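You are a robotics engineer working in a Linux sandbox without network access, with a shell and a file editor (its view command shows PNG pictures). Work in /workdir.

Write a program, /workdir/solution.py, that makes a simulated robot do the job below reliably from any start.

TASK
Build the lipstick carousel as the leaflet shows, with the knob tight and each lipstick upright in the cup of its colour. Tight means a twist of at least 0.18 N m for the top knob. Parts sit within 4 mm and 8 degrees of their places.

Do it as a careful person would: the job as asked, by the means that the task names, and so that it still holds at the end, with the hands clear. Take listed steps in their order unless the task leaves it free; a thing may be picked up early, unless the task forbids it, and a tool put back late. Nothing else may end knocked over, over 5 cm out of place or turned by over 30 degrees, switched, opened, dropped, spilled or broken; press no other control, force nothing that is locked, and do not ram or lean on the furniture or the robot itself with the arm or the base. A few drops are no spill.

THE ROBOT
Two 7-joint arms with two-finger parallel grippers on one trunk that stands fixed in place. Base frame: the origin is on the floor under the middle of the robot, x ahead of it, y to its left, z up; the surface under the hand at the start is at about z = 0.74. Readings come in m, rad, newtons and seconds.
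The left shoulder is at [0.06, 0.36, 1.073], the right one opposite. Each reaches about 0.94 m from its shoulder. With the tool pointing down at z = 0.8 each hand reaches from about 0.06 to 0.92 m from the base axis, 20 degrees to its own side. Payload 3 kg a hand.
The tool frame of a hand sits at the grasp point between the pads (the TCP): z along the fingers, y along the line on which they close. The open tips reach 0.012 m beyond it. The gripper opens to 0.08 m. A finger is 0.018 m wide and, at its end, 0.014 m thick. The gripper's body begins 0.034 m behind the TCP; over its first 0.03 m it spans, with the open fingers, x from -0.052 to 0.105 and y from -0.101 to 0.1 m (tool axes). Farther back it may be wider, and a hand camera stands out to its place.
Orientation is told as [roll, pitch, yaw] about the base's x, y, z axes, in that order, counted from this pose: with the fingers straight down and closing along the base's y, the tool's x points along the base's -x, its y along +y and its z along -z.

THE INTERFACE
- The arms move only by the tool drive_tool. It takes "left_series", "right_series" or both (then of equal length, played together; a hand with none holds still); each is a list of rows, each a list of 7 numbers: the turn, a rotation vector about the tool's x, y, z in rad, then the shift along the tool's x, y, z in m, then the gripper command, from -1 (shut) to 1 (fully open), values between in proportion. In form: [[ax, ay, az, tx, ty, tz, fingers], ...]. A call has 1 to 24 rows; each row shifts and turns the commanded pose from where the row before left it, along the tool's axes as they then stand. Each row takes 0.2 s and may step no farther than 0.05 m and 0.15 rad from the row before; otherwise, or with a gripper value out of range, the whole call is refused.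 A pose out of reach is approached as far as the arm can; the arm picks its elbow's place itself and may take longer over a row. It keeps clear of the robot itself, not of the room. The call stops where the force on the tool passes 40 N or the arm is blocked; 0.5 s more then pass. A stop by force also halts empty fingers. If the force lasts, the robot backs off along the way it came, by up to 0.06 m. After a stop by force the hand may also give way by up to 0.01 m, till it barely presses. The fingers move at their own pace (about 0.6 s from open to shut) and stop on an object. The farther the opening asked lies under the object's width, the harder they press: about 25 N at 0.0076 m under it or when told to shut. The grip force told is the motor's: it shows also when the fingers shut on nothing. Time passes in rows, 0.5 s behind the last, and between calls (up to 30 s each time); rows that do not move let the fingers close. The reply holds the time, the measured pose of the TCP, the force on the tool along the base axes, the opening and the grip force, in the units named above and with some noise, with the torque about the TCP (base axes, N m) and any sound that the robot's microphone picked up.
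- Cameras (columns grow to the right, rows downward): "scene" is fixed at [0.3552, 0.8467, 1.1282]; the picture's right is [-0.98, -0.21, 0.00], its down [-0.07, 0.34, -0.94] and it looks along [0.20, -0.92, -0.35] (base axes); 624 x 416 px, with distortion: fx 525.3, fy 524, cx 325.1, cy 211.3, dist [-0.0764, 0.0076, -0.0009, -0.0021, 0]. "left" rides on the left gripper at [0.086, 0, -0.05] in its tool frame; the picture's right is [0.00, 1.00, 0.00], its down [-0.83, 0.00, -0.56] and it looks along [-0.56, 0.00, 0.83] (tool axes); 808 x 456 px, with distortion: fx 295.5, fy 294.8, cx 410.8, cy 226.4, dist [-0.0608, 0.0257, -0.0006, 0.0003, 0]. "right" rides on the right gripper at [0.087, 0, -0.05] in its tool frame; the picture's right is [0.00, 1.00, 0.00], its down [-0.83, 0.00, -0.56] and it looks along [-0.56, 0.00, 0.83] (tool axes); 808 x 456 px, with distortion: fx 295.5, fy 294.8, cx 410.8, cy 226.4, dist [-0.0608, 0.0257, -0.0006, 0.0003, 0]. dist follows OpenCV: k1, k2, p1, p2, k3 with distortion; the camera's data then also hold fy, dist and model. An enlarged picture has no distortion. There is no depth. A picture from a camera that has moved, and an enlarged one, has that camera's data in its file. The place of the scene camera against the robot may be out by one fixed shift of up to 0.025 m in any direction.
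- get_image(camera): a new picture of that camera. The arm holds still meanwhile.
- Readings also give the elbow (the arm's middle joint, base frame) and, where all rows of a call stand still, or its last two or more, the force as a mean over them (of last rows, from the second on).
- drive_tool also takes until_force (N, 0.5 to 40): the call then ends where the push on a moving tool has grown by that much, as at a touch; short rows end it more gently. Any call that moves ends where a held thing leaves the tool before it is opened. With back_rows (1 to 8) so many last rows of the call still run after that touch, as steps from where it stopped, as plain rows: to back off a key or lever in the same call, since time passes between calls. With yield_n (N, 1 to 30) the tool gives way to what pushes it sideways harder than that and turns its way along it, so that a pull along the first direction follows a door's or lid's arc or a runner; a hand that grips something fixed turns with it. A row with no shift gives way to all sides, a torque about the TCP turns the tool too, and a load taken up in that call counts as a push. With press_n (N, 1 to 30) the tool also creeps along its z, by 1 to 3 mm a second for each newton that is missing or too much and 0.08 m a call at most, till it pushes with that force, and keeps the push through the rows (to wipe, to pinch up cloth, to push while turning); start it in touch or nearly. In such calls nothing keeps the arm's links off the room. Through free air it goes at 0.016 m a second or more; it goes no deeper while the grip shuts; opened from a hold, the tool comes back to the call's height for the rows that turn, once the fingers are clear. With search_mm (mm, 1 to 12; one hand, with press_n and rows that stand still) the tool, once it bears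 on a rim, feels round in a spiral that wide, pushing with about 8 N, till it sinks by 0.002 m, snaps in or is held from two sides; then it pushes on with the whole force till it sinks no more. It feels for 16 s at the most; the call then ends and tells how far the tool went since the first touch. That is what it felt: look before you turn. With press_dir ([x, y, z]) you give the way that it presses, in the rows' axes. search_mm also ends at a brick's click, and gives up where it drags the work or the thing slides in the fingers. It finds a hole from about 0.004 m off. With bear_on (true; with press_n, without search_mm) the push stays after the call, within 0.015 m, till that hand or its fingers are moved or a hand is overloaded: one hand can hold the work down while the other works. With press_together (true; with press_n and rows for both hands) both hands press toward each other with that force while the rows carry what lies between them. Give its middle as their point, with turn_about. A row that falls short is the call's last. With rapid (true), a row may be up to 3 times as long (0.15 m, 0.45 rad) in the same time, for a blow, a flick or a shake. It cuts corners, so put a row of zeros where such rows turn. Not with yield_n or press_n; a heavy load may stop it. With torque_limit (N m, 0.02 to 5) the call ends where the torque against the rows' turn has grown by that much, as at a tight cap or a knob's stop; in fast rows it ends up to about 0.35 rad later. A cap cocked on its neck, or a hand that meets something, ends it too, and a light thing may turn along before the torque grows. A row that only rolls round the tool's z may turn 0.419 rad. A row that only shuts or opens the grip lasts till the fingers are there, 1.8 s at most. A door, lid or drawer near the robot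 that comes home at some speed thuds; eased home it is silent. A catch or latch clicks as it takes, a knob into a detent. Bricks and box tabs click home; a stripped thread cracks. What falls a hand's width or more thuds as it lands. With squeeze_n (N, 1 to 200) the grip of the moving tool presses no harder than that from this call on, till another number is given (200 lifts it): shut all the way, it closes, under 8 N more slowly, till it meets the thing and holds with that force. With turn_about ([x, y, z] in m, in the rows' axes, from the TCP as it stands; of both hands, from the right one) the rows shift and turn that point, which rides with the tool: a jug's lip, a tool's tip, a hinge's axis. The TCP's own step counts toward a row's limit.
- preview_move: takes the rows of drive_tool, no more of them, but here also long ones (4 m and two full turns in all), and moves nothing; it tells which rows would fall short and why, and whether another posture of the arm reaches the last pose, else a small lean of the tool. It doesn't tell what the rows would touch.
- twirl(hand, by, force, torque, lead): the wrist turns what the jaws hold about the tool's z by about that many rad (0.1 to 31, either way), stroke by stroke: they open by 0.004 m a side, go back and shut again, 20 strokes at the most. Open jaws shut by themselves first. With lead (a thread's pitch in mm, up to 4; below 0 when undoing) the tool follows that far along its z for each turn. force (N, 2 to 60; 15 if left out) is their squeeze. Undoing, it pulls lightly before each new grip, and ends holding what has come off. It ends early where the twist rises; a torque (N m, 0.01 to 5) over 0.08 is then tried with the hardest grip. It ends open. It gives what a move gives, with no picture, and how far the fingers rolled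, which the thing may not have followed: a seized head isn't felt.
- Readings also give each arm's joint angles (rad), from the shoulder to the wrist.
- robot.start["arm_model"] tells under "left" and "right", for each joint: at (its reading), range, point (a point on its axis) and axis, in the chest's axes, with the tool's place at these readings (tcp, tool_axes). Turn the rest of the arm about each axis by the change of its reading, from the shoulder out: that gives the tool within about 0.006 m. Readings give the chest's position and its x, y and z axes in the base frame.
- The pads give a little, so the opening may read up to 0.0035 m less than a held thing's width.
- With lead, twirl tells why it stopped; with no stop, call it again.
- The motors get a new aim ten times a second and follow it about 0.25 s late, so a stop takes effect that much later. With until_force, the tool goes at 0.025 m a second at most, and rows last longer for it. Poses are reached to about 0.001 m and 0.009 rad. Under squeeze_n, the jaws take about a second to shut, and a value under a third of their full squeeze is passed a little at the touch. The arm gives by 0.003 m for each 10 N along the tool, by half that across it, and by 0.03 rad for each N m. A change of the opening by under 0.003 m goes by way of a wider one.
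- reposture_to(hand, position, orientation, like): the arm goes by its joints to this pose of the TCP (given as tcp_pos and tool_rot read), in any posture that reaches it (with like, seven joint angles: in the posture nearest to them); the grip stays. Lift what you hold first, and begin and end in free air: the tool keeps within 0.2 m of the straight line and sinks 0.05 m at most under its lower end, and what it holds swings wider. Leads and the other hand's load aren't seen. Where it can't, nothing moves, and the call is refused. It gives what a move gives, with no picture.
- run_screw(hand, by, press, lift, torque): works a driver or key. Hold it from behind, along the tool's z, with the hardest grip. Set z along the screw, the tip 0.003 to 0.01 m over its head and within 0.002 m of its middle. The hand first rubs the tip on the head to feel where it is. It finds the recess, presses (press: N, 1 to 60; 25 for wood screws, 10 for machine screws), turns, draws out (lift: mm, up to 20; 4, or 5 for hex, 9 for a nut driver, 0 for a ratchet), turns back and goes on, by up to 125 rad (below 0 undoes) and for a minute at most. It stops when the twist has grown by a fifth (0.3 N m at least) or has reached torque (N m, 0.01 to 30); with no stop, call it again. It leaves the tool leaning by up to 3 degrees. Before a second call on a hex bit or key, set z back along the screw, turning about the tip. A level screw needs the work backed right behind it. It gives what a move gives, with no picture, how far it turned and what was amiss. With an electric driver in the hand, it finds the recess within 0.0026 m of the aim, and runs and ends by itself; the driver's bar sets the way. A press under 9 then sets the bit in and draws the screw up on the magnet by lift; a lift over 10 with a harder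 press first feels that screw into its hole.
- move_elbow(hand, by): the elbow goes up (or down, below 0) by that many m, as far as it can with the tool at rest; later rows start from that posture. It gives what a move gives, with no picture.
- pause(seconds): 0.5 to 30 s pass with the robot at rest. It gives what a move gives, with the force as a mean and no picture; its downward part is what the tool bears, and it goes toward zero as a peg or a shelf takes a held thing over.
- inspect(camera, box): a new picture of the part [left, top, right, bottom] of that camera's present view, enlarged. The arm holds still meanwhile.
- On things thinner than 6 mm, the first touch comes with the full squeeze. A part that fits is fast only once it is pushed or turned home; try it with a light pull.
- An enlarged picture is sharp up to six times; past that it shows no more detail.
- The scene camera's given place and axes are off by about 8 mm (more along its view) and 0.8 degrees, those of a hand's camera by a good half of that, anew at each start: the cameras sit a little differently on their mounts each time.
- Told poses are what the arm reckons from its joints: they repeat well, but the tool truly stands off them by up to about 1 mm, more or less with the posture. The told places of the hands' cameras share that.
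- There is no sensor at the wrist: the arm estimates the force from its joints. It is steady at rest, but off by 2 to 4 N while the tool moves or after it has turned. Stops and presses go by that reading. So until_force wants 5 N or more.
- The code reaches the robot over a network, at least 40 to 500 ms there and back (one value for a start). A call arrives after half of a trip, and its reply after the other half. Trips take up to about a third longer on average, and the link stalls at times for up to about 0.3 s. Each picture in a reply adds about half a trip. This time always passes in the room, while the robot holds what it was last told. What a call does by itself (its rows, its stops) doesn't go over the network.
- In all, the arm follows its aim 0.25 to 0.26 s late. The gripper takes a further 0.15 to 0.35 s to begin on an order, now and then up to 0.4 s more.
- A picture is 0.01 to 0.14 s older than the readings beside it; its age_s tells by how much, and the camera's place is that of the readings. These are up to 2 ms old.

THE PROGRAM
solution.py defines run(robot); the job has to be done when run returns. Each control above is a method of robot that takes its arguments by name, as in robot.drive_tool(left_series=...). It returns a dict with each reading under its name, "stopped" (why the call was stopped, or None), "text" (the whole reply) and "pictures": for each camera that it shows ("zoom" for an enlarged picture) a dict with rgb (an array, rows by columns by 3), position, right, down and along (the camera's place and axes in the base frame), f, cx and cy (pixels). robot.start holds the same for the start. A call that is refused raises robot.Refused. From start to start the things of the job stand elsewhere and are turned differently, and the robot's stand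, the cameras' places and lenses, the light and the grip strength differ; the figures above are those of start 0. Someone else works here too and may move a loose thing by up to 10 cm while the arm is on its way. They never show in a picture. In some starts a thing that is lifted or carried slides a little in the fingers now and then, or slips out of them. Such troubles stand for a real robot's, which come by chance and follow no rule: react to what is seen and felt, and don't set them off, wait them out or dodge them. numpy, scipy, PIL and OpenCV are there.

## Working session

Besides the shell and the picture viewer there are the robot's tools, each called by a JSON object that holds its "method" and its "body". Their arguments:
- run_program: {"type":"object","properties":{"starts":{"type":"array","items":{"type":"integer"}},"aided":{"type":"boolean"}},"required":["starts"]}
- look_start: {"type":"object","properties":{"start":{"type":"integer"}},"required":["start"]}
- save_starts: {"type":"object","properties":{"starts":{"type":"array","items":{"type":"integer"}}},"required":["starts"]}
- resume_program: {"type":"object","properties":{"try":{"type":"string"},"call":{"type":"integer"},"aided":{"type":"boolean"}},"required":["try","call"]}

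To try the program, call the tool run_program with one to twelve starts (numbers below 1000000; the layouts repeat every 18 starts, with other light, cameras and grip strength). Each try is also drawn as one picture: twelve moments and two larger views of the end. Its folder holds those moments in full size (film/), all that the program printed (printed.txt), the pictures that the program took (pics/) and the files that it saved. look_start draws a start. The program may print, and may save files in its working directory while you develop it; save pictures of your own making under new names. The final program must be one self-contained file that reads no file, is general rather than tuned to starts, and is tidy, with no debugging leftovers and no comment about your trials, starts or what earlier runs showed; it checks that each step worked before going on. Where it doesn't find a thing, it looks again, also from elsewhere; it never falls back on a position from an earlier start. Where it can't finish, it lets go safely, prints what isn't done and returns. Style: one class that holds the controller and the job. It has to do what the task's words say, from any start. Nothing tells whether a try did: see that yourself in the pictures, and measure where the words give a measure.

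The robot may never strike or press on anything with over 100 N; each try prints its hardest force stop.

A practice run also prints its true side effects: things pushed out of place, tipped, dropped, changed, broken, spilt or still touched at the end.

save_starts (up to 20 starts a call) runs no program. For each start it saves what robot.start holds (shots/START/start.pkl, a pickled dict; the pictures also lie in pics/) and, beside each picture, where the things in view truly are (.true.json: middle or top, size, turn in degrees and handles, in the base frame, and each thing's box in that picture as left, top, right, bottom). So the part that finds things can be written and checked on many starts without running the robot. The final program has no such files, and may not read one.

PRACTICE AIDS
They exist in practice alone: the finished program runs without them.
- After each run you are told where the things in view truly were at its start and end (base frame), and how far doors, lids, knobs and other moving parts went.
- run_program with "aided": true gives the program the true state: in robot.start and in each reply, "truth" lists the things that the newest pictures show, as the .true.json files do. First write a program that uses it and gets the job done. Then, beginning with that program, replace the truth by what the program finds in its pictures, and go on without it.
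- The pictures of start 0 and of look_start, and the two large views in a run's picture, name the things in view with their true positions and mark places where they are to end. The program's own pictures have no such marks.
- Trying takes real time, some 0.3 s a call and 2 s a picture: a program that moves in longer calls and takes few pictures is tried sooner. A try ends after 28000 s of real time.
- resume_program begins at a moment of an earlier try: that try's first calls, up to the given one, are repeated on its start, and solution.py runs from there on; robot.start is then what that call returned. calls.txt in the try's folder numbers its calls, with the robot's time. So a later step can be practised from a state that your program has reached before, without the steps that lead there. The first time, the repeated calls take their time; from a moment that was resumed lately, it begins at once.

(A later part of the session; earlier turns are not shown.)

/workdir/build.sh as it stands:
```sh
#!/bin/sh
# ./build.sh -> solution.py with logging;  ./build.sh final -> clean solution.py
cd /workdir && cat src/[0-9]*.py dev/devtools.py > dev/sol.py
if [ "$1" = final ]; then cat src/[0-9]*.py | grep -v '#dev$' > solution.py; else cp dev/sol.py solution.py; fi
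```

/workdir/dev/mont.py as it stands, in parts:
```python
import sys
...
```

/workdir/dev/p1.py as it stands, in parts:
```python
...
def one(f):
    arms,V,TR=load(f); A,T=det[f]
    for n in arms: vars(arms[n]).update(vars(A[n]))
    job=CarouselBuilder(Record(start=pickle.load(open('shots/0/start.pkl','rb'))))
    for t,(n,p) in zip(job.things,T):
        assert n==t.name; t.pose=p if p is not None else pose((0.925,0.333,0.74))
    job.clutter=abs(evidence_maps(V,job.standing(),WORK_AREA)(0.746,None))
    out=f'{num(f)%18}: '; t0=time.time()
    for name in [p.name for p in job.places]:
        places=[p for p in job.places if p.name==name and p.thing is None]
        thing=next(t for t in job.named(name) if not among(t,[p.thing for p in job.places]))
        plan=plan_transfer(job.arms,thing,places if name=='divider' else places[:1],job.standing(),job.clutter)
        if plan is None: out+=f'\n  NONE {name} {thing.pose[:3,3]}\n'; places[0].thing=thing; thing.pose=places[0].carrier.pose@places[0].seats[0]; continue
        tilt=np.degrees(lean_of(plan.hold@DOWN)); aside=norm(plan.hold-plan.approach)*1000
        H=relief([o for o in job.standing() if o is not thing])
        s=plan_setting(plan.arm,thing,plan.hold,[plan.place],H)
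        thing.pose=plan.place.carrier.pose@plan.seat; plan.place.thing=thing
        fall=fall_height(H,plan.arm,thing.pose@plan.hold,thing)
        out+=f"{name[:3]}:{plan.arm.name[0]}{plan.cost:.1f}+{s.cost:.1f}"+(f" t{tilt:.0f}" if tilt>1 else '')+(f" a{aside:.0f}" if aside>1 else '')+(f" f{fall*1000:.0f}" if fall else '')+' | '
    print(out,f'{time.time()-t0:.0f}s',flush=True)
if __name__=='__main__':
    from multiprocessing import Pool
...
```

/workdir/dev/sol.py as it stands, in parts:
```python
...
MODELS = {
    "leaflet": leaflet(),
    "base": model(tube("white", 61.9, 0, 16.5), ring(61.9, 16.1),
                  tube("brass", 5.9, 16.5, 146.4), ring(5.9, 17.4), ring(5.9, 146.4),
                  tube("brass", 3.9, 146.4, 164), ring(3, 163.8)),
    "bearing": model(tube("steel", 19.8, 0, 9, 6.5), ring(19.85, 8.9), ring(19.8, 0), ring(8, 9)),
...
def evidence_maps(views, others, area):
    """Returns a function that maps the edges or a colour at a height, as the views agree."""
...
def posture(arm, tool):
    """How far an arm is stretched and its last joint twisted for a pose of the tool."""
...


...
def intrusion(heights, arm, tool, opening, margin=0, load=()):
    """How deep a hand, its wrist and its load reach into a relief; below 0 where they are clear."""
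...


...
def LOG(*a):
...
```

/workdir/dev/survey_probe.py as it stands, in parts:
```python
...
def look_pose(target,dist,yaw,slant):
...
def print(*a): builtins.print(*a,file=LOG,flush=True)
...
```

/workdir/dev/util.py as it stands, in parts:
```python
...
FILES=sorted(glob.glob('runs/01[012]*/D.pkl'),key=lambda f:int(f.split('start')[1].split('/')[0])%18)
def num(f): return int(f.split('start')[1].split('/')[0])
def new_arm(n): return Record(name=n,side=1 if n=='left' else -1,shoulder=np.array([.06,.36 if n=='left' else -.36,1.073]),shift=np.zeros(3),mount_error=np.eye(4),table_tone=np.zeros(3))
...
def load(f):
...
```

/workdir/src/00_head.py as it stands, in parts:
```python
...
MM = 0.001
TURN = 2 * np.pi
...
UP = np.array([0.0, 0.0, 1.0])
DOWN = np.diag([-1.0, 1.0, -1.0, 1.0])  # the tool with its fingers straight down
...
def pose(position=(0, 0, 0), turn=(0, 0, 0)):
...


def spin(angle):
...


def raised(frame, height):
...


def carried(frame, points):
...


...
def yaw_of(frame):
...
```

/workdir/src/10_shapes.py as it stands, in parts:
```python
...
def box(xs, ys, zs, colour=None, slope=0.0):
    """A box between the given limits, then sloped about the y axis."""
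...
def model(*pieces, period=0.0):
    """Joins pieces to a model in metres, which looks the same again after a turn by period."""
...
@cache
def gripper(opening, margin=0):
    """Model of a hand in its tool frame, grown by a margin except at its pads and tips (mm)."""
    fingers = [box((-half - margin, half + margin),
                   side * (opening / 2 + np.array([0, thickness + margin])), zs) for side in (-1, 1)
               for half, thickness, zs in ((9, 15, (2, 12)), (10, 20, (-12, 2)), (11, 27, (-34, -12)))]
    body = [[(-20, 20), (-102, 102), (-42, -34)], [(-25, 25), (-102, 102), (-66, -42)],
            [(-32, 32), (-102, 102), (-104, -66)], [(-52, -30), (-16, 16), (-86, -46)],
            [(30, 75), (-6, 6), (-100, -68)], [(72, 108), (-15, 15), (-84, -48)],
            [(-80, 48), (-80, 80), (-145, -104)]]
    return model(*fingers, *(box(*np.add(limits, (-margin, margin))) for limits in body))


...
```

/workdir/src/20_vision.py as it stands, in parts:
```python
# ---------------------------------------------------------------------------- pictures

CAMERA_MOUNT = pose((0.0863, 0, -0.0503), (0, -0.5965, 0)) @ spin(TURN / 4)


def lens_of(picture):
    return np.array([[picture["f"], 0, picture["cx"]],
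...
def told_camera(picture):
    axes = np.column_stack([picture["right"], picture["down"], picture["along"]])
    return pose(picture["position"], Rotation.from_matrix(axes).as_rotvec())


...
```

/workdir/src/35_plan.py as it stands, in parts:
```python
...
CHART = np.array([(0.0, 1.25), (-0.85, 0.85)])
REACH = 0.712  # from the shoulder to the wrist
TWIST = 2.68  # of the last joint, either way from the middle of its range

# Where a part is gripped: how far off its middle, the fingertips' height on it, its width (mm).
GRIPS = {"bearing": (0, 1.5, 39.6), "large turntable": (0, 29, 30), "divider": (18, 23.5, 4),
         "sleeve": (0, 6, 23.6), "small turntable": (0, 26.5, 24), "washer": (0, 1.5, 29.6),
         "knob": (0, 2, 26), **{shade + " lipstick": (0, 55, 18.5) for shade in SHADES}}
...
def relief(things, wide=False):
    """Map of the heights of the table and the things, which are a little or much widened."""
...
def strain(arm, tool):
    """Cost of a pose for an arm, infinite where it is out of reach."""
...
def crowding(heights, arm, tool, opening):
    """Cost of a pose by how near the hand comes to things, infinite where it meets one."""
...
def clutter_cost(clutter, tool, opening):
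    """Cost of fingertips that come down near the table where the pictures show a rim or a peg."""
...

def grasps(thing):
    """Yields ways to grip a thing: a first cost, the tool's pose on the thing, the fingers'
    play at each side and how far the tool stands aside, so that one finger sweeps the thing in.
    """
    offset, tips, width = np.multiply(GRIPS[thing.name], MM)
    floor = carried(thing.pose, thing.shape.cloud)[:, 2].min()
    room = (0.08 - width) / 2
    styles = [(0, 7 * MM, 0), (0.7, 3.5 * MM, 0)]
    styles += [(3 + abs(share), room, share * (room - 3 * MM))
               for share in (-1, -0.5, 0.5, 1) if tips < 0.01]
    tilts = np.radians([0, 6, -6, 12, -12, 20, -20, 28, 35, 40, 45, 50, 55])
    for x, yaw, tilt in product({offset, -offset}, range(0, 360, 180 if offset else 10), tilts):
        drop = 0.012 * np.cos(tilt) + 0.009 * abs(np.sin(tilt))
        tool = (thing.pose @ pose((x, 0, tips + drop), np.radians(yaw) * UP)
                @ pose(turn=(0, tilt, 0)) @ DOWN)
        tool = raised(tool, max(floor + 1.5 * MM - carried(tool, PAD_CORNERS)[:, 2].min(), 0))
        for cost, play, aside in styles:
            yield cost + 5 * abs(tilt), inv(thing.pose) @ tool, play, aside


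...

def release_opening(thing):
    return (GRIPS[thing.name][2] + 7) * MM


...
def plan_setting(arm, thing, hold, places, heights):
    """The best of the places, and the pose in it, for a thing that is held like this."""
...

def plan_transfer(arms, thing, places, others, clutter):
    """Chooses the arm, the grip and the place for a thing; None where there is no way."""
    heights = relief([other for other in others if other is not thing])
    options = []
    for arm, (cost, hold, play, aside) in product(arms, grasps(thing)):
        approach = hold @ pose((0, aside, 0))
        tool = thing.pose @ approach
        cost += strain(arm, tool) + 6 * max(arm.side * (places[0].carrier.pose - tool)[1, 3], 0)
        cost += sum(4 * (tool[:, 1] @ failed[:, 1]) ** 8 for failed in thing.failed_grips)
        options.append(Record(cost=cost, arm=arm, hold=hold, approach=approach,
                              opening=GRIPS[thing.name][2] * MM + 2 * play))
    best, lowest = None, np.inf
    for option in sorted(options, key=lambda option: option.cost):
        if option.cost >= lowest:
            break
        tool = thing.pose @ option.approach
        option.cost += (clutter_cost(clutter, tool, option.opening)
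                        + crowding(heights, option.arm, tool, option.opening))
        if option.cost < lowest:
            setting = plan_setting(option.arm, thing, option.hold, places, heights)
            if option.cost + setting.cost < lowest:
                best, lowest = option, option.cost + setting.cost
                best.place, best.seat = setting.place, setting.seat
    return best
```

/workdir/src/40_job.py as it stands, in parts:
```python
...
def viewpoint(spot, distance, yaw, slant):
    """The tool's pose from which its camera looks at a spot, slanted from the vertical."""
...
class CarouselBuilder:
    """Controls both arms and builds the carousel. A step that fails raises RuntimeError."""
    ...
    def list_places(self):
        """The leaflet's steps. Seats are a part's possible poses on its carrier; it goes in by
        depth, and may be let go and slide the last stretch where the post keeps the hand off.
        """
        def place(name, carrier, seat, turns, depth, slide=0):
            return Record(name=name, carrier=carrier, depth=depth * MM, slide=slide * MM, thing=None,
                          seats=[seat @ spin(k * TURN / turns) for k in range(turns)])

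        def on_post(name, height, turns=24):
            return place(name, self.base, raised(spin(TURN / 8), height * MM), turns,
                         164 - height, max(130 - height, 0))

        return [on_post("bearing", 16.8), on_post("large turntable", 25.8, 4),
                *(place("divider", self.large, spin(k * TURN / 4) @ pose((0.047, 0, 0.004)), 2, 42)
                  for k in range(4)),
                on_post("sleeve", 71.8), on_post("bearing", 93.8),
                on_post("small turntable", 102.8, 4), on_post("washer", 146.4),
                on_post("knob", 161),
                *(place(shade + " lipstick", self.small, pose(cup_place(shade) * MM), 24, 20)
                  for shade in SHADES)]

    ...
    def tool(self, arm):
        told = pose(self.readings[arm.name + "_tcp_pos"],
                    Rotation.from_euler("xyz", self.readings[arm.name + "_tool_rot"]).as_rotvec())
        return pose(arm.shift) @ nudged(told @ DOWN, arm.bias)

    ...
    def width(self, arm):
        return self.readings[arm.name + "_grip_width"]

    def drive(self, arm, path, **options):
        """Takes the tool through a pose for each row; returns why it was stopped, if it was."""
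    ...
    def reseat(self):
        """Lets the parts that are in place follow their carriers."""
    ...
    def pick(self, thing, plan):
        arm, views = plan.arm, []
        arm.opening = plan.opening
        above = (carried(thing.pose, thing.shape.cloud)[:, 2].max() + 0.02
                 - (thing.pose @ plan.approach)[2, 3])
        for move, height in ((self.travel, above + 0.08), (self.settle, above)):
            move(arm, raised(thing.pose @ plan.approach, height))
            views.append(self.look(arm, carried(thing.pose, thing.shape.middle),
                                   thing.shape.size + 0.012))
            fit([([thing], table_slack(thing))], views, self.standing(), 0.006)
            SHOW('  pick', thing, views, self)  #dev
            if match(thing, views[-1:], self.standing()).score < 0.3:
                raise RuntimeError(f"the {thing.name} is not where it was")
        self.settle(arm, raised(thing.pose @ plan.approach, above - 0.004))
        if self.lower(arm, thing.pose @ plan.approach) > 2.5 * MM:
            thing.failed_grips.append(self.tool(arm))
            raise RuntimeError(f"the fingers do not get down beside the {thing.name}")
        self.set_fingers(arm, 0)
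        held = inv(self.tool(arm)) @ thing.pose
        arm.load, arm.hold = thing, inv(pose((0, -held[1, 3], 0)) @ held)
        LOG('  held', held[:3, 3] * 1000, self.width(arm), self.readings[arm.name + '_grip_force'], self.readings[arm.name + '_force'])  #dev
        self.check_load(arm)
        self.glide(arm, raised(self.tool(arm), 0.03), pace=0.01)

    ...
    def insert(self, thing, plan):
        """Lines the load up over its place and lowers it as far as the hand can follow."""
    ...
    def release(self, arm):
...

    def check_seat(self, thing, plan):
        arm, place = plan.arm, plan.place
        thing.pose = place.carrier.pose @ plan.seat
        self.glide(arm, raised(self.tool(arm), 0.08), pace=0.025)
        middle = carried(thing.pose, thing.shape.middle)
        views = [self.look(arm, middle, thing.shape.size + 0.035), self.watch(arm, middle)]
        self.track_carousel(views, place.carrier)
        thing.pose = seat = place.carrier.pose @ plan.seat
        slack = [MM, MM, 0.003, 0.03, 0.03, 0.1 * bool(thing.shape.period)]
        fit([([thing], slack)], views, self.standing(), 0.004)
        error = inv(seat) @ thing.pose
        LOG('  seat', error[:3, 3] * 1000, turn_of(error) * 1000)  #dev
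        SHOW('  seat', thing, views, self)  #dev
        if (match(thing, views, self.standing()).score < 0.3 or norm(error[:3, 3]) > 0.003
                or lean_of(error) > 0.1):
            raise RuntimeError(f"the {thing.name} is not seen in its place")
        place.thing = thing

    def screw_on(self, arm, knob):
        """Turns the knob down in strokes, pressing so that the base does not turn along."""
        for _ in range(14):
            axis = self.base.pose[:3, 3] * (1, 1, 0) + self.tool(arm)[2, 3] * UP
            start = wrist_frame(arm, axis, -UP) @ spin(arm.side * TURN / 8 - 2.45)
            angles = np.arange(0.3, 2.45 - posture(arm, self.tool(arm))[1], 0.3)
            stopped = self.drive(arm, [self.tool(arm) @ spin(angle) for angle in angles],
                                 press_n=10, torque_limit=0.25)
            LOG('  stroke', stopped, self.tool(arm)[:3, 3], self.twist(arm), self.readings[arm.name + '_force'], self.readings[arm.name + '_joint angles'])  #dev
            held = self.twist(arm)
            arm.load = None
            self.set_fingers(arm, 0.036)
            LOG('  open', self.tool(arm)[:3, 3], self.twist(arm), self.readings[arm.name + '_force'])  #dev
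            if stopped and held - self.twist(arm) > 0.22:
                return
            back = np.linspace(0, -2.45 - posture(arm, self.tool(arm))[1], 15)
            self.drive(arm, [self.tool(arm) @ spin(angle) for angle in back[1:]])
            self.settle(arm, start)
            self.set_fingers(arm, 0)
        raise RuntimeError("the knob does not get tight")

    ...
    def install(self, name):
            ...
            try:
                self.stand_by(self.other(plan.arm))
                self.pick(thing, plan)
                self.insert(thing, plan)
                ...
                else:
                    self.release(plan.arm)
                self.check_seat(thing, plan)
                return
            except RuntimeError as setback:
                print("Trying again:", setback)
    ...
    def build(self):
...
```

```bash
cd /workdir && python3 - <<'EOF'
p='src/35_plan.py'; s=open(p).read()
a=s.index('def plan_transfer')
s=s[:a]+'''def plan_transfer(arms, thing, places, others, clutter):
    """Chooses the arm, the grip and the place for a thing; None where there is no way."""
    heights = relief([other for other in others if other is not thing])
    options = []
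    for arm, (cost, hold) in product(arms, holds(thing)):
        tool = thing.pose @ hold
        cost += 6 * max(arm.side * (places[0].carrier.pose - tool)[1, 3], 0)
        cost += sum(4 * (tool[:, 1] @ failed[:, 1]) ** 8 for failed in thing.failed_grips)
        options += [Record(cost=cost + extra, arm=arm, hold=hold, approach=hold @ aside,
                           opening=opening) for extra, opening, aside in approaches(thing.name)]
    best, setting_costs = Record(cost=np.inf), {}
    for option in sorted(options, key=lambda option: option.cost):
        arm, hold, tool = option.arm, option.hold, thing.pose @ option.approach
        if option.cost < best.cost:
            option.cost += strain(arm, tool)
        if option.cost < best.cost:
            kind = arm.name, *np.round(hold if thing.shape.period else hold[2], 3).flat
            if kind not in setting_costs:
                setting_costs[kind] = plan_setting(arm, thing, hold, places, heights).cost
            option.cost += setting_costs[kind]
        if option.cost < best.cost:
            option.cost += (clutter_cost(clutter, tool, option.opening)
                            + crowding(heights, arm, tool, option.opening))
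            best = min(best, option, key=lambda option: option.cost)
    if best.cost == np.inf:
        return None
    setting = plan_setting(best.arm, thing, best.hold, places, heights)
    return Record(place=setting.place, seat=setting.seat, **vars(best))


'''
a=s.index('def grasps'); b=s.index('def release_opening')
s=s[:a]+'''def holds(thing):
    """Yields the poses that the tool may have on a thing, each with a cost."""
    offset, tips, _ = np.multiply(GRIPS[thing.name], MM)
    floor = carried(thing.pose, thing.shape.cloud)[:, 2].min()
    corners = [(-0.009, 0, 0.012), (0.009, 0, 0.012)]
    tilts = np.radians([0, 6, -6, 12, -12, 20, -20, 28, 35, 40, 45, 50, 55])
    for x, yaw, tilt in product({offset, -offset}, range(0, 360, 180 if offset else 10), tilts):
        hold = pose((x, 0, 0), np.radians(yaw) * UP) @ pose(turn=(0, tilt, 0)) @ DOWN
        tool = thing.pose @ raised(hold, tips - carried(hold, corners)[:, 2].min())
        tool = raised(tool, max(floor + 1.5 * MM - carried(tool, corners)[:, 2].min(), 0))
        yield 5 * abs(tilt), inv(thing.pose) @ tool


@cache
def approaches(name):
    """Costs and openings with which the fingers may come down, and how the tool stands aside:
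    a low part in a tight corner can be swept in by one finger as they shut.
    """
    width = GRIPS[name][2] * MM
    sweeps = [(3 + abs(share), 0.08, pose((0, share * (0.037 - width / 2), 0)))
              for share in (-1, -0.5, 0.5, 1) if MODELS[name].height < 0.03]
    return [(0, width + 0.014, np.eye(4)), (0.7, width + 0.007, np.eye(4)), *sweeps]


'''+s[b:]
open(p,'w').write(s)
EOF
./build.sh; sed -i 's/{plan.cost:.1f}+{s.cost:.1f}/{plan.cost-s.cost:.1f}+{s.cost:.1f}/' dev/p1.py; time python3 dev/p1.py
```

```text
1: bea:r0.7+3.6 f103 | lar:l0.1+3.4 f66 | div:r1.7+0.5 t6 | div:r1.7+1.1 t6 | div:r0.1+2.5 | div:r0.6+1.8 t6 | sle:r0.8+3.3 f43 | bea:l2.6+3.2 t20 f23 | sma:r0.1+0.5 | was:l0.4+0.1 | kno:l0.6+0.0 | red:r0.0+0.5 | ora:r0.4+0.2 | bei:r0.4+0.3 | pin:r0.0+1.1 | pur:r0.1+0.6 | bro:l3.6+3.4 t28 |  10s
0: bea:l0.2+3.6 f103 | lar:l0.1+3.4 f66 | div:r1.7+0.5 t6 | div:r1.7+1.1 t6 | div:r1.7+1.3 t6 | div:r0.1+3.4 | sle:l0.5+3.3 f43 | bea:r0.3+3.2 f26 | sma:r0.0+0.4 | was:l5.6+0.1 a22 | kno:l1.8+0.1 t12 | red:r0.0+0.6 | ora:r0.0+0.5 | bei:r0.0+0.7 | pin:r0.0+0.6 | pur:r5.2+0.5 t12 | bro:r0.0+3.2 |  16s
3: bea:l0.2+3.5 f103 | lar:l0.0+3.4 f66 | div:r1.7+0.5 t6 | div:r1.7+1.1 t6 | div:r1.7+1.3 t6 | div:l5.7+1.1 t20 | sle:l0.5+3.3 f43 | bea:l0.6+3.2 f26 | sma:r0.0+0.5 | was:l1.0+0.1 t6 | kno:l6.2+0.1 t45 | red:r0.0+0.1 | ora:r-0.3+1.0 | bei:r0.0+0.7 | pin:r0.0+0.7 | pur:r-0.3+1.0 | bro:r0.1+3.7 |  8s
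5: bea:l0.8+3.6 f103 | lar:l0.1+3.4 f66 | div:r1.8+0.5 t6 | div:r1.7+1.1 t6 | div:r0.4+2.1 | div:r0.1+3.6 | 
  NONE sleeve [0.925 0.333 0.74 ]
bea:l0.8+3.2 f26 | sma:r0.1+0.4 | was:l0.3+0.0 | kno:l1.2+0.1 | red:l0.1+0.4 | ora:r0.0+0.9 | bei:r0.7+0.4 t6 | pin:r0.4+0.1 | pur:r0.3+0.6 | bro:l0.3+3.4 |  10s
7: bea:l0.2+3.6 f103 | lar:l0.0+3.4 f66 | div:r1.7+0.5 t6 | div:r2.6+1.1 t6 | div:l3.4+0.5 t6 | div:l2.3+1.1 t6 | sle:l1.6+3.3 f43 | bea:l0.5+3.2 f26 | sma:r0.1+0.5 | was:l0.3+0.1 | kno:l0.8+0.1 t6 | red:r0.0+0.1 | ora:r-0.0+1.0 | bei:r-0.3+0.7 | pin:r1.2+0.5 t6 | pur:l4.1+0.4 t12 | bro:r0.0+3.7 |  14s
7: bea:l0.3+3.6 f103 | lar:l0.0+3.4 f66 | div:r1.7+0.5 t6 | div:r2.6+1.1 t6 | div:l3.4+0.5 t6 | div:l2.3+1.1 t6 | sle:l1.1+3.3 f43 | bea:l0.3+3.2 f26 | sma:r0.1+0.5 | was:l0.2+0.1 | kno:l0.8+0.1 t6 | red:r0.0+0.1 | ora:r-0.0+1.0 | bei:r-0.3+0.7 | pin:l1.2+0.8 t12 | pur:l4.1+0.4 t12 | bro:r0.0+3.7 |  14s
8: bea:l0.7+3.6 f103 | lar:l0.1+3.4 f66 | div:r1.7+0.5 t6 | div:r1.9+1.1 t6 | div:r0.8+1.3 t6 | div:r1.3+2.1 t12 | sle:r2.4+3.2 t12 f41 | bea:l1.9+3.2 t12 f24 | sma:r0.0+0.4 | was:l0.2+0.1 | kno:l4.4+0.1 t12 | red:r0.0+0.6 | ora:r0.0+0.5 | bei:r0.0+0.7 | pin:r0.0+0.6 | pur:r0.1+0.5 | bro:r3.1+3.5 t35 |  18s
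9: bea:r4.1+3.6 t6 f102 | lar:l0.1+3.4 f66 | div:r1.7+0.5 t6 | div:r1.7+1.1 t6 | div:r0.6+1.3 t6 | div:r0.6+2.2 t6 | sle:l1.2+3.3 t6 f42 | bea:r1.1+3.2 f26 | sma:r0.0+0.4 | was:l13.8+0.3 t50 a22 | kno:l1.3+0.1 t6 | red:r0.6+0.5 t6 | ora:r1.5+0.5 t12 | bei:r0.3+0.4 | pin:r0.5+0.7 | pur:r0.4+0.2 | bro:l4.5+3.3 t35 |  14smultiprocessing.pool.RemoteTraceback: 
"""
Traceback (most recent call last):
  File "/workdir/dev/p1.py", line 15, in one
    plan=plan_transfer(job.arms,thing,places if name=='divider' else places[:1],job.standing(),job.clutter)
  File "/workdir/dev/sol.py", line 815, in plan_transfer
    return Record(place=setting.place, seat=setting.seat, **vars(best))
                        ^^^^^^^^^^^^^
AttributeError: 'types.SimpleNamespace' object has no attribute 'place'
"""

The above exception was the direct cause of the following exception:

Traceback (most recent call last):
  File "/workdir/dev/p1.py", line 26, in <module>
    Pool(2).map(one,[f for f in FILES if len(sys.argv)<2 or str(num(f)) in sys.argv],1)
    ~~~~~~~~~~~^^^^^^^^^^^^^^^^^^^^^^^^^^^^^^^^^^^^^^^^^^^^^^^^^^^^^^^^^^^^^^^^^^^^^^^^
AttributeError: 'types.SimpleNamespace' object has no attribute 'place'

real	2m5.634s
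user	4m3.746s
sys	0m0.576s
```

```bash
cd /workdir && python3 - <<'EOF'
p='src/10_shapes.py'; s=open(p).read()
s=s.replace("[(-80, 48), (-80, 80), (-145, -104)]","[(-45, 45), (-90, 90), (-145, -104)]")
s=s.replace('''    fingers = [box((-half - margin, half + margin),
                   side * (opening / 2 + np.array([0, thickness + margin])), zs) for side in (-1, 1)
               for half, thickness, zs in ((9, 15, (2, 12)), (10, 20, (-12, 2)), (11, 27, (-34, -12)))]
''','''    taper = [(9, 15.5, (5, 12)), (9, 18.5, (-6, 5)), (10, 22, (-18, -6)), (11, 27, (-34, -18))]
    fingers = [box((-half - margin, half + margin),
                   side * (opening / 2 + np.array([0, thickness + margin])), zs)
               for side, (half, thickness, zs) in product((-1, 1), taper)]
''')
open(p,'w').write(s)
p='src/40_job.py'; s=open(p).read()
s=s.replace('turns=24','turns=36').replace('* MM), 24, 20)','* MM), 36, 20)')
open(p,'w').write(s)
EOF
./build.sh; time python3 dev/p1.py
```

```text
1: bea:r0.7+3.6 f103 | lar:l0.1+3.4 f66 | div:r2.5+0.5 t6 | div:r1.7+1.1 t6 | div:r0.1+2.5 | div:r0.6+1.8 t6 | sle:r0.8+3.3 f43 | bea:l1.5+3.2 t6 f25 | sma:r0.1+0.5 | was:l0.4+0.0 | kno:l0.5+0.0 | red:r0.0+0.4 | ora:r0.0+0.1 | bei:r0.1+0.3 | pin:r0.0+0.7 | pur:r0.0+0.2 | bro:r0.0+3.1 |  9s
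0: bea:l0.2+3.6 f103 | lar:l0.1+3.4 f66 | div:r1.9+0.5 t6 | div:r1.8+1.1 t6 | div:r1.8+1.3 t6 | div:r0.1+3.4 | sle:l0.5+3.3 f43 | bea:r0.3+3.2 f26 | sma:r0.0+0.4 | was:l5.6+0.1 a22 | kno:l1.8+0.0 t12 | red:r0.0+0.4 | ora:r0.0+0.1 | bei:r0.0+0.4 | pin:r0.0+0.6 | pur:r1.3+0.1 | bro:r0.0+3.1 |  15s
3: bea:l0.2+3.5 f103 | lar:l0.0+3.4 f66 | div:r1.7+0.5 t6 | div:r1.7+1.1 t6 | div:r1.7+1.3 t6 | div:l5.7+1.1 t20 | sle:l0.5+3.2 f43 | bea:l0.6+3.2 f26 | sma:r0.0+0.5 | was:l1.0+0.0 t6 | kno:l6.1+0.1 t45 | red:r0.0+0.1 | ora:r0.0+0.7 | bei:r0.0+0.4 | pin:r0.1+0.3 | pur:r0.0+0.6 | bro:r0.0+3.4 |  9s
2: bea:r1.5+3.6 t6 f102 | lar:l0.0+3.4 f66 | div:r2.3+0.2 t12 | div:r0.1+1.8 | div:r2.3+1.4 t12 | div:r0.6+1.9 t6 | sle:l0.5+3.3 f43 | bea:l0.8+3.2 f26 | sma:r0.0+0.5 | was:l3.4+0.0 | kno:l1.5+0.0 | red:r0.0+0.1 | ora:l0.0+0.1 | bei:r0.0+0.4 | pin:r0.1+0.1 | pur:l0.1+0.1 | bro:r0.1+3.6 |  17s
4: bea:l0.9+3.6 f103 | lar:l0.1+3.4 f66 | div:r1.7+0.5 t6 | div:r1.7+1.1 t6 | div:r1.7+1.6 t6 | div:r0.6+1.8 t6 | sle:l0.9+3.3 f43 | bea:l2.2+3.2 t12 f24 | sma:r0.1+0.5 | was:l0.3+0.0 | kno:l0.3+0.0 | red:r0.0+0.1 | ora:l0.0+0.1 | bei:r0.2+0.4 | pin:r1.5+0.2 t12 | pur:l0.1+0.0 | bro:r0.0+3.7 |  11s
5: bea:l0.7+3.6 f103 | lar:l0.1+3.4 f66 | div:r2.5+0.5 t6 | div:r1.7+1.1 t6 | div:r0.4+2.1 | div:r0.1+3.6 | 
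  NONE sleeve [0.925 0.333 0.74 ]
bea:l0.8+3.2 f26 | sma:r0.1+0.4 | was:l0.3+0.0 | kno:l1.2+0.0 | red:l0.0+0.4 | ora:r0.0+0.7 | bei:r0.1+0.4 | pin:r0.0+0.1 | pur:r0.0+0.7 | bro:l0.3+3.1 |  10s
6: bea:l0.8+3.6 f103 | lar:l0.1+3.4 f66 | div:r2.5+0.5 t6 | div:r1.9+1.1 t6 | div:r0.6+1.3 t6 | div:r0.6+2.4 t6 | sle:l0.2+3.3 f43 | bea:r0.8+3.2 f26 | sma:r0.0+0.4 | was:l0.2+0.1 | kno:l0.4+0.1 | red:r0.0+0.4 | ora:r0.0+0.1 | bei:r0.0+0.3 | pin:r1.0+0.6 t6 | pur:r1.3+0.1 t12 | bro:r0.1+3.2 |  11s
7: bea:l0.2+3.6 f103 | lar:l0.0+3.4 f66 | div:r1.7+0.5 t6 | div:r2.6+1.1 t6 | div:l4.2+0.5 t6 | div:l2.3+1.1 t6 | sle:l1.5+3.3 f43 | bea:l0.5+3.2 f26 | sma:r0.1+0.5 | was:l0.3+0.0 | kno:l0.2+0.0 | red:r0.0+0.1 | ora:r0.0+0.7 | bei:r0.0+0.4 | pin:r1.2+0.2 t6 | pur:l2.3+0.1 t12 | bro:r0.0+3.6 |  13s
7: bea:l0.3+3.6 f103 | lar:l0.0+3.4 f66 | div:r2.2+0.1 t12 | div:r3.4+1.1 t6 | div:l3.4+0.5 t6 | div:l2.3+1.1 t6 | sle:l0.9+3.3 f43 | bea:l0.2+3.2 f26 | sma:r0.1+0.5 | was:l0.2+0.0 | kno:l0.2+0.0 | red:r0.0+0.1 | ora:r0.0+0.7 | bei:r0.0+0.4 | pin:r1.2+0.2 t6 | pur:l1.3+0.0 | bro:r0.0+3.4 |  10s
8: bea:l0.7+3.6 f103 | lar:l0.1+3.4 f66 | div:r2.4+0.1 t12 | div:r2.0+1.1 t6 | div:r0.8+1.3 t6 | div:r1.3+2.1 t12 | sle:r2.4+3.2 t12 f41 | bea:l0.8+3.2 f26 | sma:r0.0+0.4 | was:l0.1+0.1 | kno:l2.5+0.1 | red:r0.0+0.4 | ora:r0.0+0.1 | bei:r0.0+0.3 | pin:r0.0+0.6 | pur:r0.0+0.1 | bro:r0.0+3.1 |  15s
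9: bea:r4.1+3.6 t6 f102 | lar:l0.1+3.4 f66 | div:r1.7+0.5 t6 | div:r2.5+1.1 t6 | div:r0.6+1.3 t6 | div:r0.6+2.2 t6 | sle:l1.2+3.3 t6 f42 | bea:r1.1+3.2 f26 | sma:r0.0+0.4 | was:l13.8+0.2 t50 a22 | kno:l1.3+0.1 t6 | red:r0.6+0.5 t6 | ora:r0.4+0.1 | bei:r0.0+0.3 | pin:r0.1+0.7 | pur:r0.0+0.1 | bro:r0.5+3.1 |  13s
10: bea:l0.2+3.6 f103 | lar:l0.1+3.4 f66 | div:r2.3+0.1 t12 | div:r1.8+1.1 t6 | div:r1.8+1.3 t6 | div:r0.6+2.4 t6 | sle:l0.3+3.3 f43 | bea:l0.5+3.2 f26 | sma:r0.1+0.4 | was:l0.3+0.0 | kno:l0.5+0.0 | red:r0.0+0.0 | ora:r0.0+0.7 | bei:r0.0+0.4 | pin:r0.0+0.1 | pur:r0.0+0.7 | bro:r0.0+3.6 |  8s
12: bea:l0.9+3.6 t6 f102 | lar:l0.1+3.4 f66 | div:r1.7+0.5 t6 | div:r2.2+1.1 t6 | div:r0.6+1.3 t6 | div:r0.6+2.1 t6 | sle:l0.7+3.3 f43 | bea:l0.4+3.2 f26 | sma:r0.1+0.5 | was:l0.3+0.0 | kno:l0.6+0.0 | red:r0.0+0.1 | ora:r0.0+0.7 | bei:r0.0+0.4 | pin:r0.1+0.1 | pur:l0.1+0.1 | bro:r0.0+3.7 |  10s
11: bea:r0.2+3.6 f103 | lar:l0.1+3.4 f66 | div:r1.7+0.5 t6 | div:r1.7+1.1 t6 | div:r0.1+2.1 | div:r0.1+2.8 | sle:l0.4+3.3 f43 | bea:l0.3+3.2 f26 | sma:r0.1+0.5 | 
  NONE washer [0.72  0.089 0.74 ]
kno:l0.5+0.0 | red:r0.0+0.4 | ora:r0.5+0.1 | bei:r0.0+0.3 | pin:r0.0+0.7 | pur:l0.1+0.7 | bro:r0.1+3.2 |  21s
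13: bea:l0.2+3.6 f103 | lar:l0.1+3.4 f66 | div:r1.7+0.5 t6 | div:r1.7+1.1 t6 | div:r1.7+1.3 t6 | 
  NONE divider [ 0.658 -0.279  0.744]
sle:l2.2+3.3 f43 | bea:l0.3+3.2 f26 | sma:r0.1+0.4 | was:l0.8+0.0 | kno:l0.8+0.0 | red:r0.0+0.0 | ora:l0.0+0.0 | bei:r0.1+0.4 | pin:r0.0+0.2 | pur:r0.0+0.7 | bro:r0.0+3.6 |  10s
14: bea:l0.9+3.5 t6 f102 | lar:l0.1+3.4 f66 | div:r2.3+0.1 t12 | div:r0.6+1.1 t6 | div:r1.7+1.3 t6 | div:r0.1+3.3 | sle:l0.3+3.3 f43 | bea:r1.8+3.2 f26 | sma:r0.1+0.4 | was:l0.6+0.0 | kno:l0.4+0.0 | red:l1.6+0.0 | ora:r0.0+0.1 | bei:r0.3+0.3 | pin:r0.0+0.7 | pur:r0.0+0.1 | bro:r0.0+3.1 |  11s
15: bea:l0.4+3.6 f103 | lar:l0.1+3.4 f66 | div:r1.8+0.5 t6 | div:r1.7+1.1 t6 | div:l3.9+0.2 t12 | div:r1.3+1.8 t6 | sle:l0.7+3.3 f43 | bea:l0.3+3.2 f26 | sma:r0.0+0.5 | was:l0.2+0.1 | kno:l0.5+0.1 | red:r0.0+0.1 | ora:l0.1+0.1 | bei:r0.0+0.4 | pin:r0.1+0.1 | pur:r0.0+0.6 | bro:r0.0+3.6 |  9s
16: bea:l0.2+3.6 f103 | lar:l0.1+3.4 f66 | div:r1.8+0.5 t6 | div:r2.5+1.1 t6 | div:r2.3+0.9 t12 | div:r0.6+2.1 t6 | sle:l0.5+3.3 f43 | bea:l0.3+3.2 f26 | sma:r0.1+0.5 | was:l0.1+0.0 | kno:l0.5+0.0 | red:r0.0+0.1 | ora:r0.0+0.6 | bei:r0.0+0.4 | pin:r0.0+0.1 | pur:r0.0+0.6 | bro:r0.0+3.7 |  9s
17: bea:l0.8+3.6 f103 | lar:l0.0+3.4 f66 | div:r2.5+0.5 t6 | div:r1.8+1.3 t6 | div:r0.1+1.9 | div:r0.1+3.4 | sle:r0.5+3.3 f43 | bea:l0.8+3.2 f26 | sma:r0.1+0.4 | was:l0.3+0.0 | kno:l0.7+0.0 | red:l0.4+0.4 | ora:r0.0+0.7 | bei:r0.4+0.4 | pin:r0.2+0.1 | pur:l0.0+0.0 | bro:r0.0+3.6 |  10s
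real	1m57.894s
user	3m42.757s
sys	0m0.664s
```

```bash
cd /workdir && cat > dev/p2.py <<'EOF'
from util import *
det=pickle.load(open('my/det.pkl','rb'))
for st,name,fix in ((113,'sleeve',(0.925,0.333,0.74)),(117,'washer',None),(111,'knob',None)):
    f=[f for f in FILES if num(f)==st][0]; A,T=det[f]; arm=new_arm('left')
    T=[Record(name=n,shape=MODELS[n],pose=p) for n,p in T]
    t=[t for t in T if t.name==name][0]
    if fix: t.pose=pose(fix)
    print(st,name,t.pose[:3,3],'leaflet',T[0].pose[:3,3],yaw_of(T[0].pose))
    H=relief([o for o in T if o is not t and 'large' not in o.name and o.name!='sleeve']); w=GRIPS[name][2]*MM; res=[]
    for yaw,tilt,sh in product(range(60,260,5),range(5,66,5),(-1,-.5,0,.5,1)):
        hold=pose((0,0,0),np.radians(yaw)*UP)@pose(turn=(0,np.radians(tilt),0))@DOWN
        tool=t.pose@raised(hold,GRIPS[name][1]*MM-carried(hold,[(-0.009,0,0.012),(0.009,0,0.012)])[:,2].min())@pose((0,sh*(0.037-w/2),0))
        s,tw=posture(arm,tool)
        if s>0.719 or abs(tw)>2.85: continue
        op=0.08 if abs(sh)==1 else w+0.01+2*abs(sh)*(0.037-w/2)
        m=next((m for m in (12,6,3,0) if intrusion(H,arm,tool,op,m)<=0),-1)
        if m>=0: res.append((m,yaw,tilt,sh,round(s,4),round(tw,2)))
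    for m in (12,6,3,0): print(m,sorted([r[1:] for r in res if r[0]==m],key=lambda r:r[3])[:9])
EOF
python3 dev/p2.py
```

```text
113 sleeve [0.925 0.333 0.74 ] leaflet [0.809 0.071 0.74 ] 0.00035805027987235945
12 []
6 []
3 [(125, 55, 0.5, 0.7136, -2.42), (125, 50, 0.5, 0.7146, -2.49)]
0 [(130, 55, 0.5, 0.706, -2.47), (130, 55, 0, 0.7158, -2.47)]
117 washer [0.921 0.234 0.739] leaflet [ 0.861 -0.03   0.74 ] 0.0011533701541506908
12 []
6 []
3 []
0 [(160, 45, 0, 0.7008, 2.79), (135, 50, 0.5, 0.7025, -2.74), (160, 45, -0.5, 0.7031, 2.82), (135, 45, 0.5, 0.7051, -2.84), (140, 50, 0, 0.7054, -2.83), (160, 45, -1, 0.7055, 2.84), (130, 50, 0.5, 0.7067, -2.65), (130, 45, 0.5, 0.7093, -2.75), (135, 50, 0, 0.7093, -2.73)]
111 knob [0.887 0.39  0.74 ] leaflet [0.81  0.131 0.74 ] -0.03226759307119038
12 []
6 []
3 [(150, 50, 0, 0.6649, -2.8), (145, 50, 0, 0.6688, -2.71), (145, 45, 0, 0.6713, -2.81), (140, 50, 0, 0.6739, -2.62), (145, 50, -0.5, 0.6763, -2.7), (140, 45, 0, 0.6764, -2.72), (150, 50, -1, 0.6782, -2.78), (145, 45, -0.5, 0.6789, -2.8), (140, 40, 0, 0.6799, -2.81)]
0 [(155, 55, 0, 0.6611, -2.77), (150, 55, 0, 0.6634, -2.67), (155, 55, -0.5, 0.6665, -2.75), (145, 55, 0, 0.6672, -2.59), (150, 55, -0.5, 0.6699, -2.66), (150, 50, -0.5, 0.6715, -2.79), (155, 55, -1, 0.6722, -2.74), (140, 55, 0, 0.6724, -2.52), (145, 55, -0.5, 0.6747, -2.59)]
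```

```bash
cd /workdir && python3 - <<'EOF'
p='src/10_shapes.py'; s=open(p).read()
s=s.replace('''            [(30, 75), (-6, 6), (-100, -68)], [(72, 108), (-15, 15), (-84, -48)],
            [(-45, 45), (-90, 90), (-145, -104)]]
    return model(*fingers, *(box(*np.add(limits, (-margin, margin))) for limits in body))
''','''            [(30, 80), (-6, 6), (-100, -72)], [(-45, 45), (-90, 90), (-145, -104)]]
    camera = np.add([[37.4], [0], [-105.2]], (-14.5 - margin, 14.5 + margin))
    return model(*fingers, box(*camera, slope=-CAMERA_TILT),
                 *(box(*np.add(limits, (-margin, margin))) for limits in body))
''')
s=s.replace('''@cache
def gripper''','''CAMERA_TILT = 0.5965
CAMERA_MOUNT = pose((0.0863, 0, -0.0503), (0, -CAMERA_TILT, 0)) @ spin(TURN / 4)


@cache
def gripper''').replace('''}


CAMERA_TILT''','''}

CAMERA_TILT''')
open(p,'w').write(s)
p='src/20_vision.py'; s=open(p).read()
s=s.replace('''CAMERA_MOUNT = pose((0.0863, 0, -0.0503), (0, -0.5965, 0)) @ spin(TURN / 4)


''','')
open(p,'w').write(s)
p='src/35_plan.py'; s=open(p).read()
s=s.replace('"divider": (18, 23.5, 4)','"divider": (20, 23.5, 4)').replace('180 if offset else 10','180 if offset else 5')
s=s.replace('REACH = 0.712','REACH = 0.715').replace('TWIST = 2.68','TWIST = 2.78')
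s=s.replace("[(0, width + 0.014, np.eye(4)), (0.7, width + 0.007, np.eye(4)), *sweeps]","[(0, width + 0.014, np.eye(4)), (0.5, width + 0.008, np.eye(4)), *sweeps]")
open(p,'w').write(s)
p='src/40_job.py'; s=open(p).read()
s=s.replace('turns=36','turns=72').replace('* MM), 36, 20)','* MM), 72, 20)')
s=s.replace('''    def check_seat(''','''    def advance_slots(self, arm):
        """Pushes the divider between the open fingers a quarter round, for the next slot."""
        post, start = pose(self.base.pose[:3, 3]), self.tool(arm)
        turns = [post @ spin(-arm.side * TURN / 8 * (1 - np.cos(phase))) @ inv(post)
                 for phase in np.linspace(0, np.pi, 21)[1:]]
        stopped = self.drive(arm, [turn @ start for turn in turns])
        LOG('  swing', stopped, self.readings[arm.name + '_force'])  #dev
        self.large.pose = self.large.pose @ spin(yaw_of(self.tool(arm) @ inv(start)))
        self.reseat()

    def check_seat(''')
s=s.replace('''                    self.release(plan.arm)
''','''                    self.release(plan.arm)
                if name == "divider" and len(places) > 1:
                    self.advance_slots(plan.arm)
''')
open(p,'w').write(s)
EOF
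./build.sh; python3 -c "
import sys; sys.path.insert(0,'dev'); from sol import *
print(gripper(40).boxes[8]*1000)
sys.path.insert(0,'dev'); import survey_probe as p
np.set_printoptions(precision=4); print(p.look_pose([.6,.2,.74],.4,1.2,.5)); print(viewpoint((.6,.2,.74),.4,1.2,.5))"
cat > dev/fake.py <<'EOF'
"kinematic stand-in that checks the program's flow; vision is stubbed with stored poses"
from util import *
det=pickle.load(open('my/det.pkl','rb'))
class Fake:
    replaying=True
    class Refused(Exception): pass
    def __init__(s):
        s.start=pickle.load(open('shots/0/start.pkl','rb')); s.r=dict(s.start); s.t=0; s.pics=0
        s.T={h:pose(s.r[h+'_tcp_pos'],Rotation.from_euler('xyz',s.r[h+'_tool_rot']).as_rotvec())@DOWN for h in('left','right')}
    def rep(s,**k):
        for h,T in s.T.items(): s.r[h+'_tcp_pos']=T[:3,3].tolist(); s.r[h+'_tool_rot']=Rotation.from_matrix((T@DOWN)[:3,:3]).as_euler('xyz').tolist()
        return {**s.r,'t':round(s.t,1),'text':'','pictures':{},'stopped':None,**k}
    def drive_tool(s,**k):
        json.dumps(k)
        for h in s.T:
            rows=k.get(h+'_series')
            if rows is None: continue
            assert 1<=len(rows)<=24,len(rows)
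            for r in rows:
                roll=norm(r[:2])+norm(r[3:6])==0
                assert norm(r[:3])<=(0.419 if roll else 0.15) and norm(r[3:6])<=0.05 and abs(r[6])<=1,r
                s.T[h]=s.T[h]@pose(r[3:6],r[:3]); s.t+=.2
            w=(r[6]+1)*.04
            if w==0 and s.r[h+'_grip_force']<5: s.r[h+'_grip_width']=GRIPS[min([t for t in s.job.things if t.name in GRIPS],key=lambda t:norm(carried(t.pose,(0,0,GRIPS[t.name][1]*MM+.012))-s.T[h][:3,3])).name][2]*MM
            elif w: s.r[h+'_grip_width']=w
            s.r[h+'_grip_force']=25*(w==0)
        s.t+=.7; s.tw=0.3*('torque_limit' in k)
        return s.rep(stopped='torque' if s.tw else None)
    def pause(s,seconds): s.t+=seconds; return s.rep(left_wrist_torque=[0,0,s.tw],right_wrist_torque=[0,0,s.tw])
    def pic(s,c):
        C=s.T[c]@CAMERA_MOUNT; s.pics+=1; return {**s.start['pictures'][c],'position':C[:3,3],'right':C[:3,0],'down':C[:3,1],'along':C[:3,2]}
    def get_image(s,camera): return s.rep(pictures={camera:s.pic(camera)})
    def inspect(s,camera,box): json.dumps(box); assert 0<=box[0]<box[2]<=808 and 0<=box[1]<box[3]<=456,box; return s.rep(pictures={'zoom':s.pic(camera)})
def one(f):
    robot=Fake(); robot.job=job=CarouselBuilder(robot); T=det[f][1]
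    P={id(t):(p if p is not None else pose((0.925,0.333,0.74))) for t,(n,p) in zip(job.things,T)}
    def search(wanted,*a,**k):
        for t in wanted: t.pose=P[id(t)].copy()
    arms,V,TR=load(f)
    for n in arms: vars(arms[n]).update(vars(det[f][0][n]))
    sol.evidence_maps=lambda v,o,a: evidence_maps(V,o,a)
    sol.search=search; sol.fit=sol.turn_to_fit=sol.SHOW=lambda *a,**k:None; sol.match=lambda *a:Record(score=1,shown=1,edge=1,colour=1)
    out=[]
    sol.LOG=lambda *a: out.append(' '.join(map(sol._fmt,a))) if a[0] in('==','SETBACK') else None
    t0=time.time(); job.build(); print(f'--- layout {num(f)%18} t={robot.t:.0f} pics={robot.pics} cpu={time.time()-t0:.0f}\n'+'\n'.join(l for l in out if len(sys.argv)==2 or '!' in l or 'SETB' in l),flush=True)
if __name__=='__main__':
    from multiprocessing import Pool
    Pool(2).map(one,[f for f in FILES if len(sys.argv)<2 or str(num(f)%18) in sys.argv],1)
EOF
python3 dev/fake.py 10
```

```text
[  90.     0.   -66.    14.5   14.5   14.5 -596.5]
(array([0.56 , 0.097, 1.033]), array([[-0.3607, -0.932 , -0.0348],
       [-0.9277,  0.3624, -0.0895],
       [ 0.096 ,  0.    , -0.9954]]))
[[-0.3607 -0.932  -0.0349  0.5599]
 [-0.9277  0.3624 -0.0898  0.0968]
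 [ 0.0964 -0.     -0.9953  1.0327]
 [ 0.      0.      0.      1.    ]]
The carousel is built.
--- layout 10 t=529 pics=116 cpu=18
== bearing 40 left 3.8 0.0536 (0.4231 -0.08095) 0
== large turntable 69 left 3.5 0.044 (0.4295 -0.7535) 0
== divider 99.7 right 2.3 0.018 (0.3587 -0.9432) 0.1047
== divider 133 right 1.8 0.018 (0.4679 -0.8564) 0
== divider 163.8 right 2.3 0.018 (0.3956 -0.9325) 0.1047
== divider 194.8 right 0.6 0.018 (0.4307 -0.8658) 0
== sleeve 220.9 left 3.6 0.0376 (0.4857 0.02932) 0
== bearing 250.1 left 3.6 0.0536 (0.3477 -1.066) 0
== small turntable 275.6 right 0.5 0.038 (0.3959 -0.7817) 0
== washer 307.9 left 0.4 0.0436 (0.6426 -0.2374) 0
== knob 333.9 left 0.5 0.04 (0.6026 -0.8539) 0
== red lipstick 369.5 right 0 0.0325 (0.5133 0.03404) 0
== orange lipstick 397.3 right 0.6 0.0325 (0.2916 -0.02149) 0
== beige lipstick 422.8 right 0.4 0.0325 (0.3907 -0.03896) 0
== pink lipstick 447.9 right 0.1 0.0325 (0.2983 0.01686) 0
== purple lipstick 473.4 right 0.6 0.0325 (0.4968 0.01947) 0
== brown lipstick 500.2 right 3.2 0.0325 (0.4998 -0.02953) 0
```

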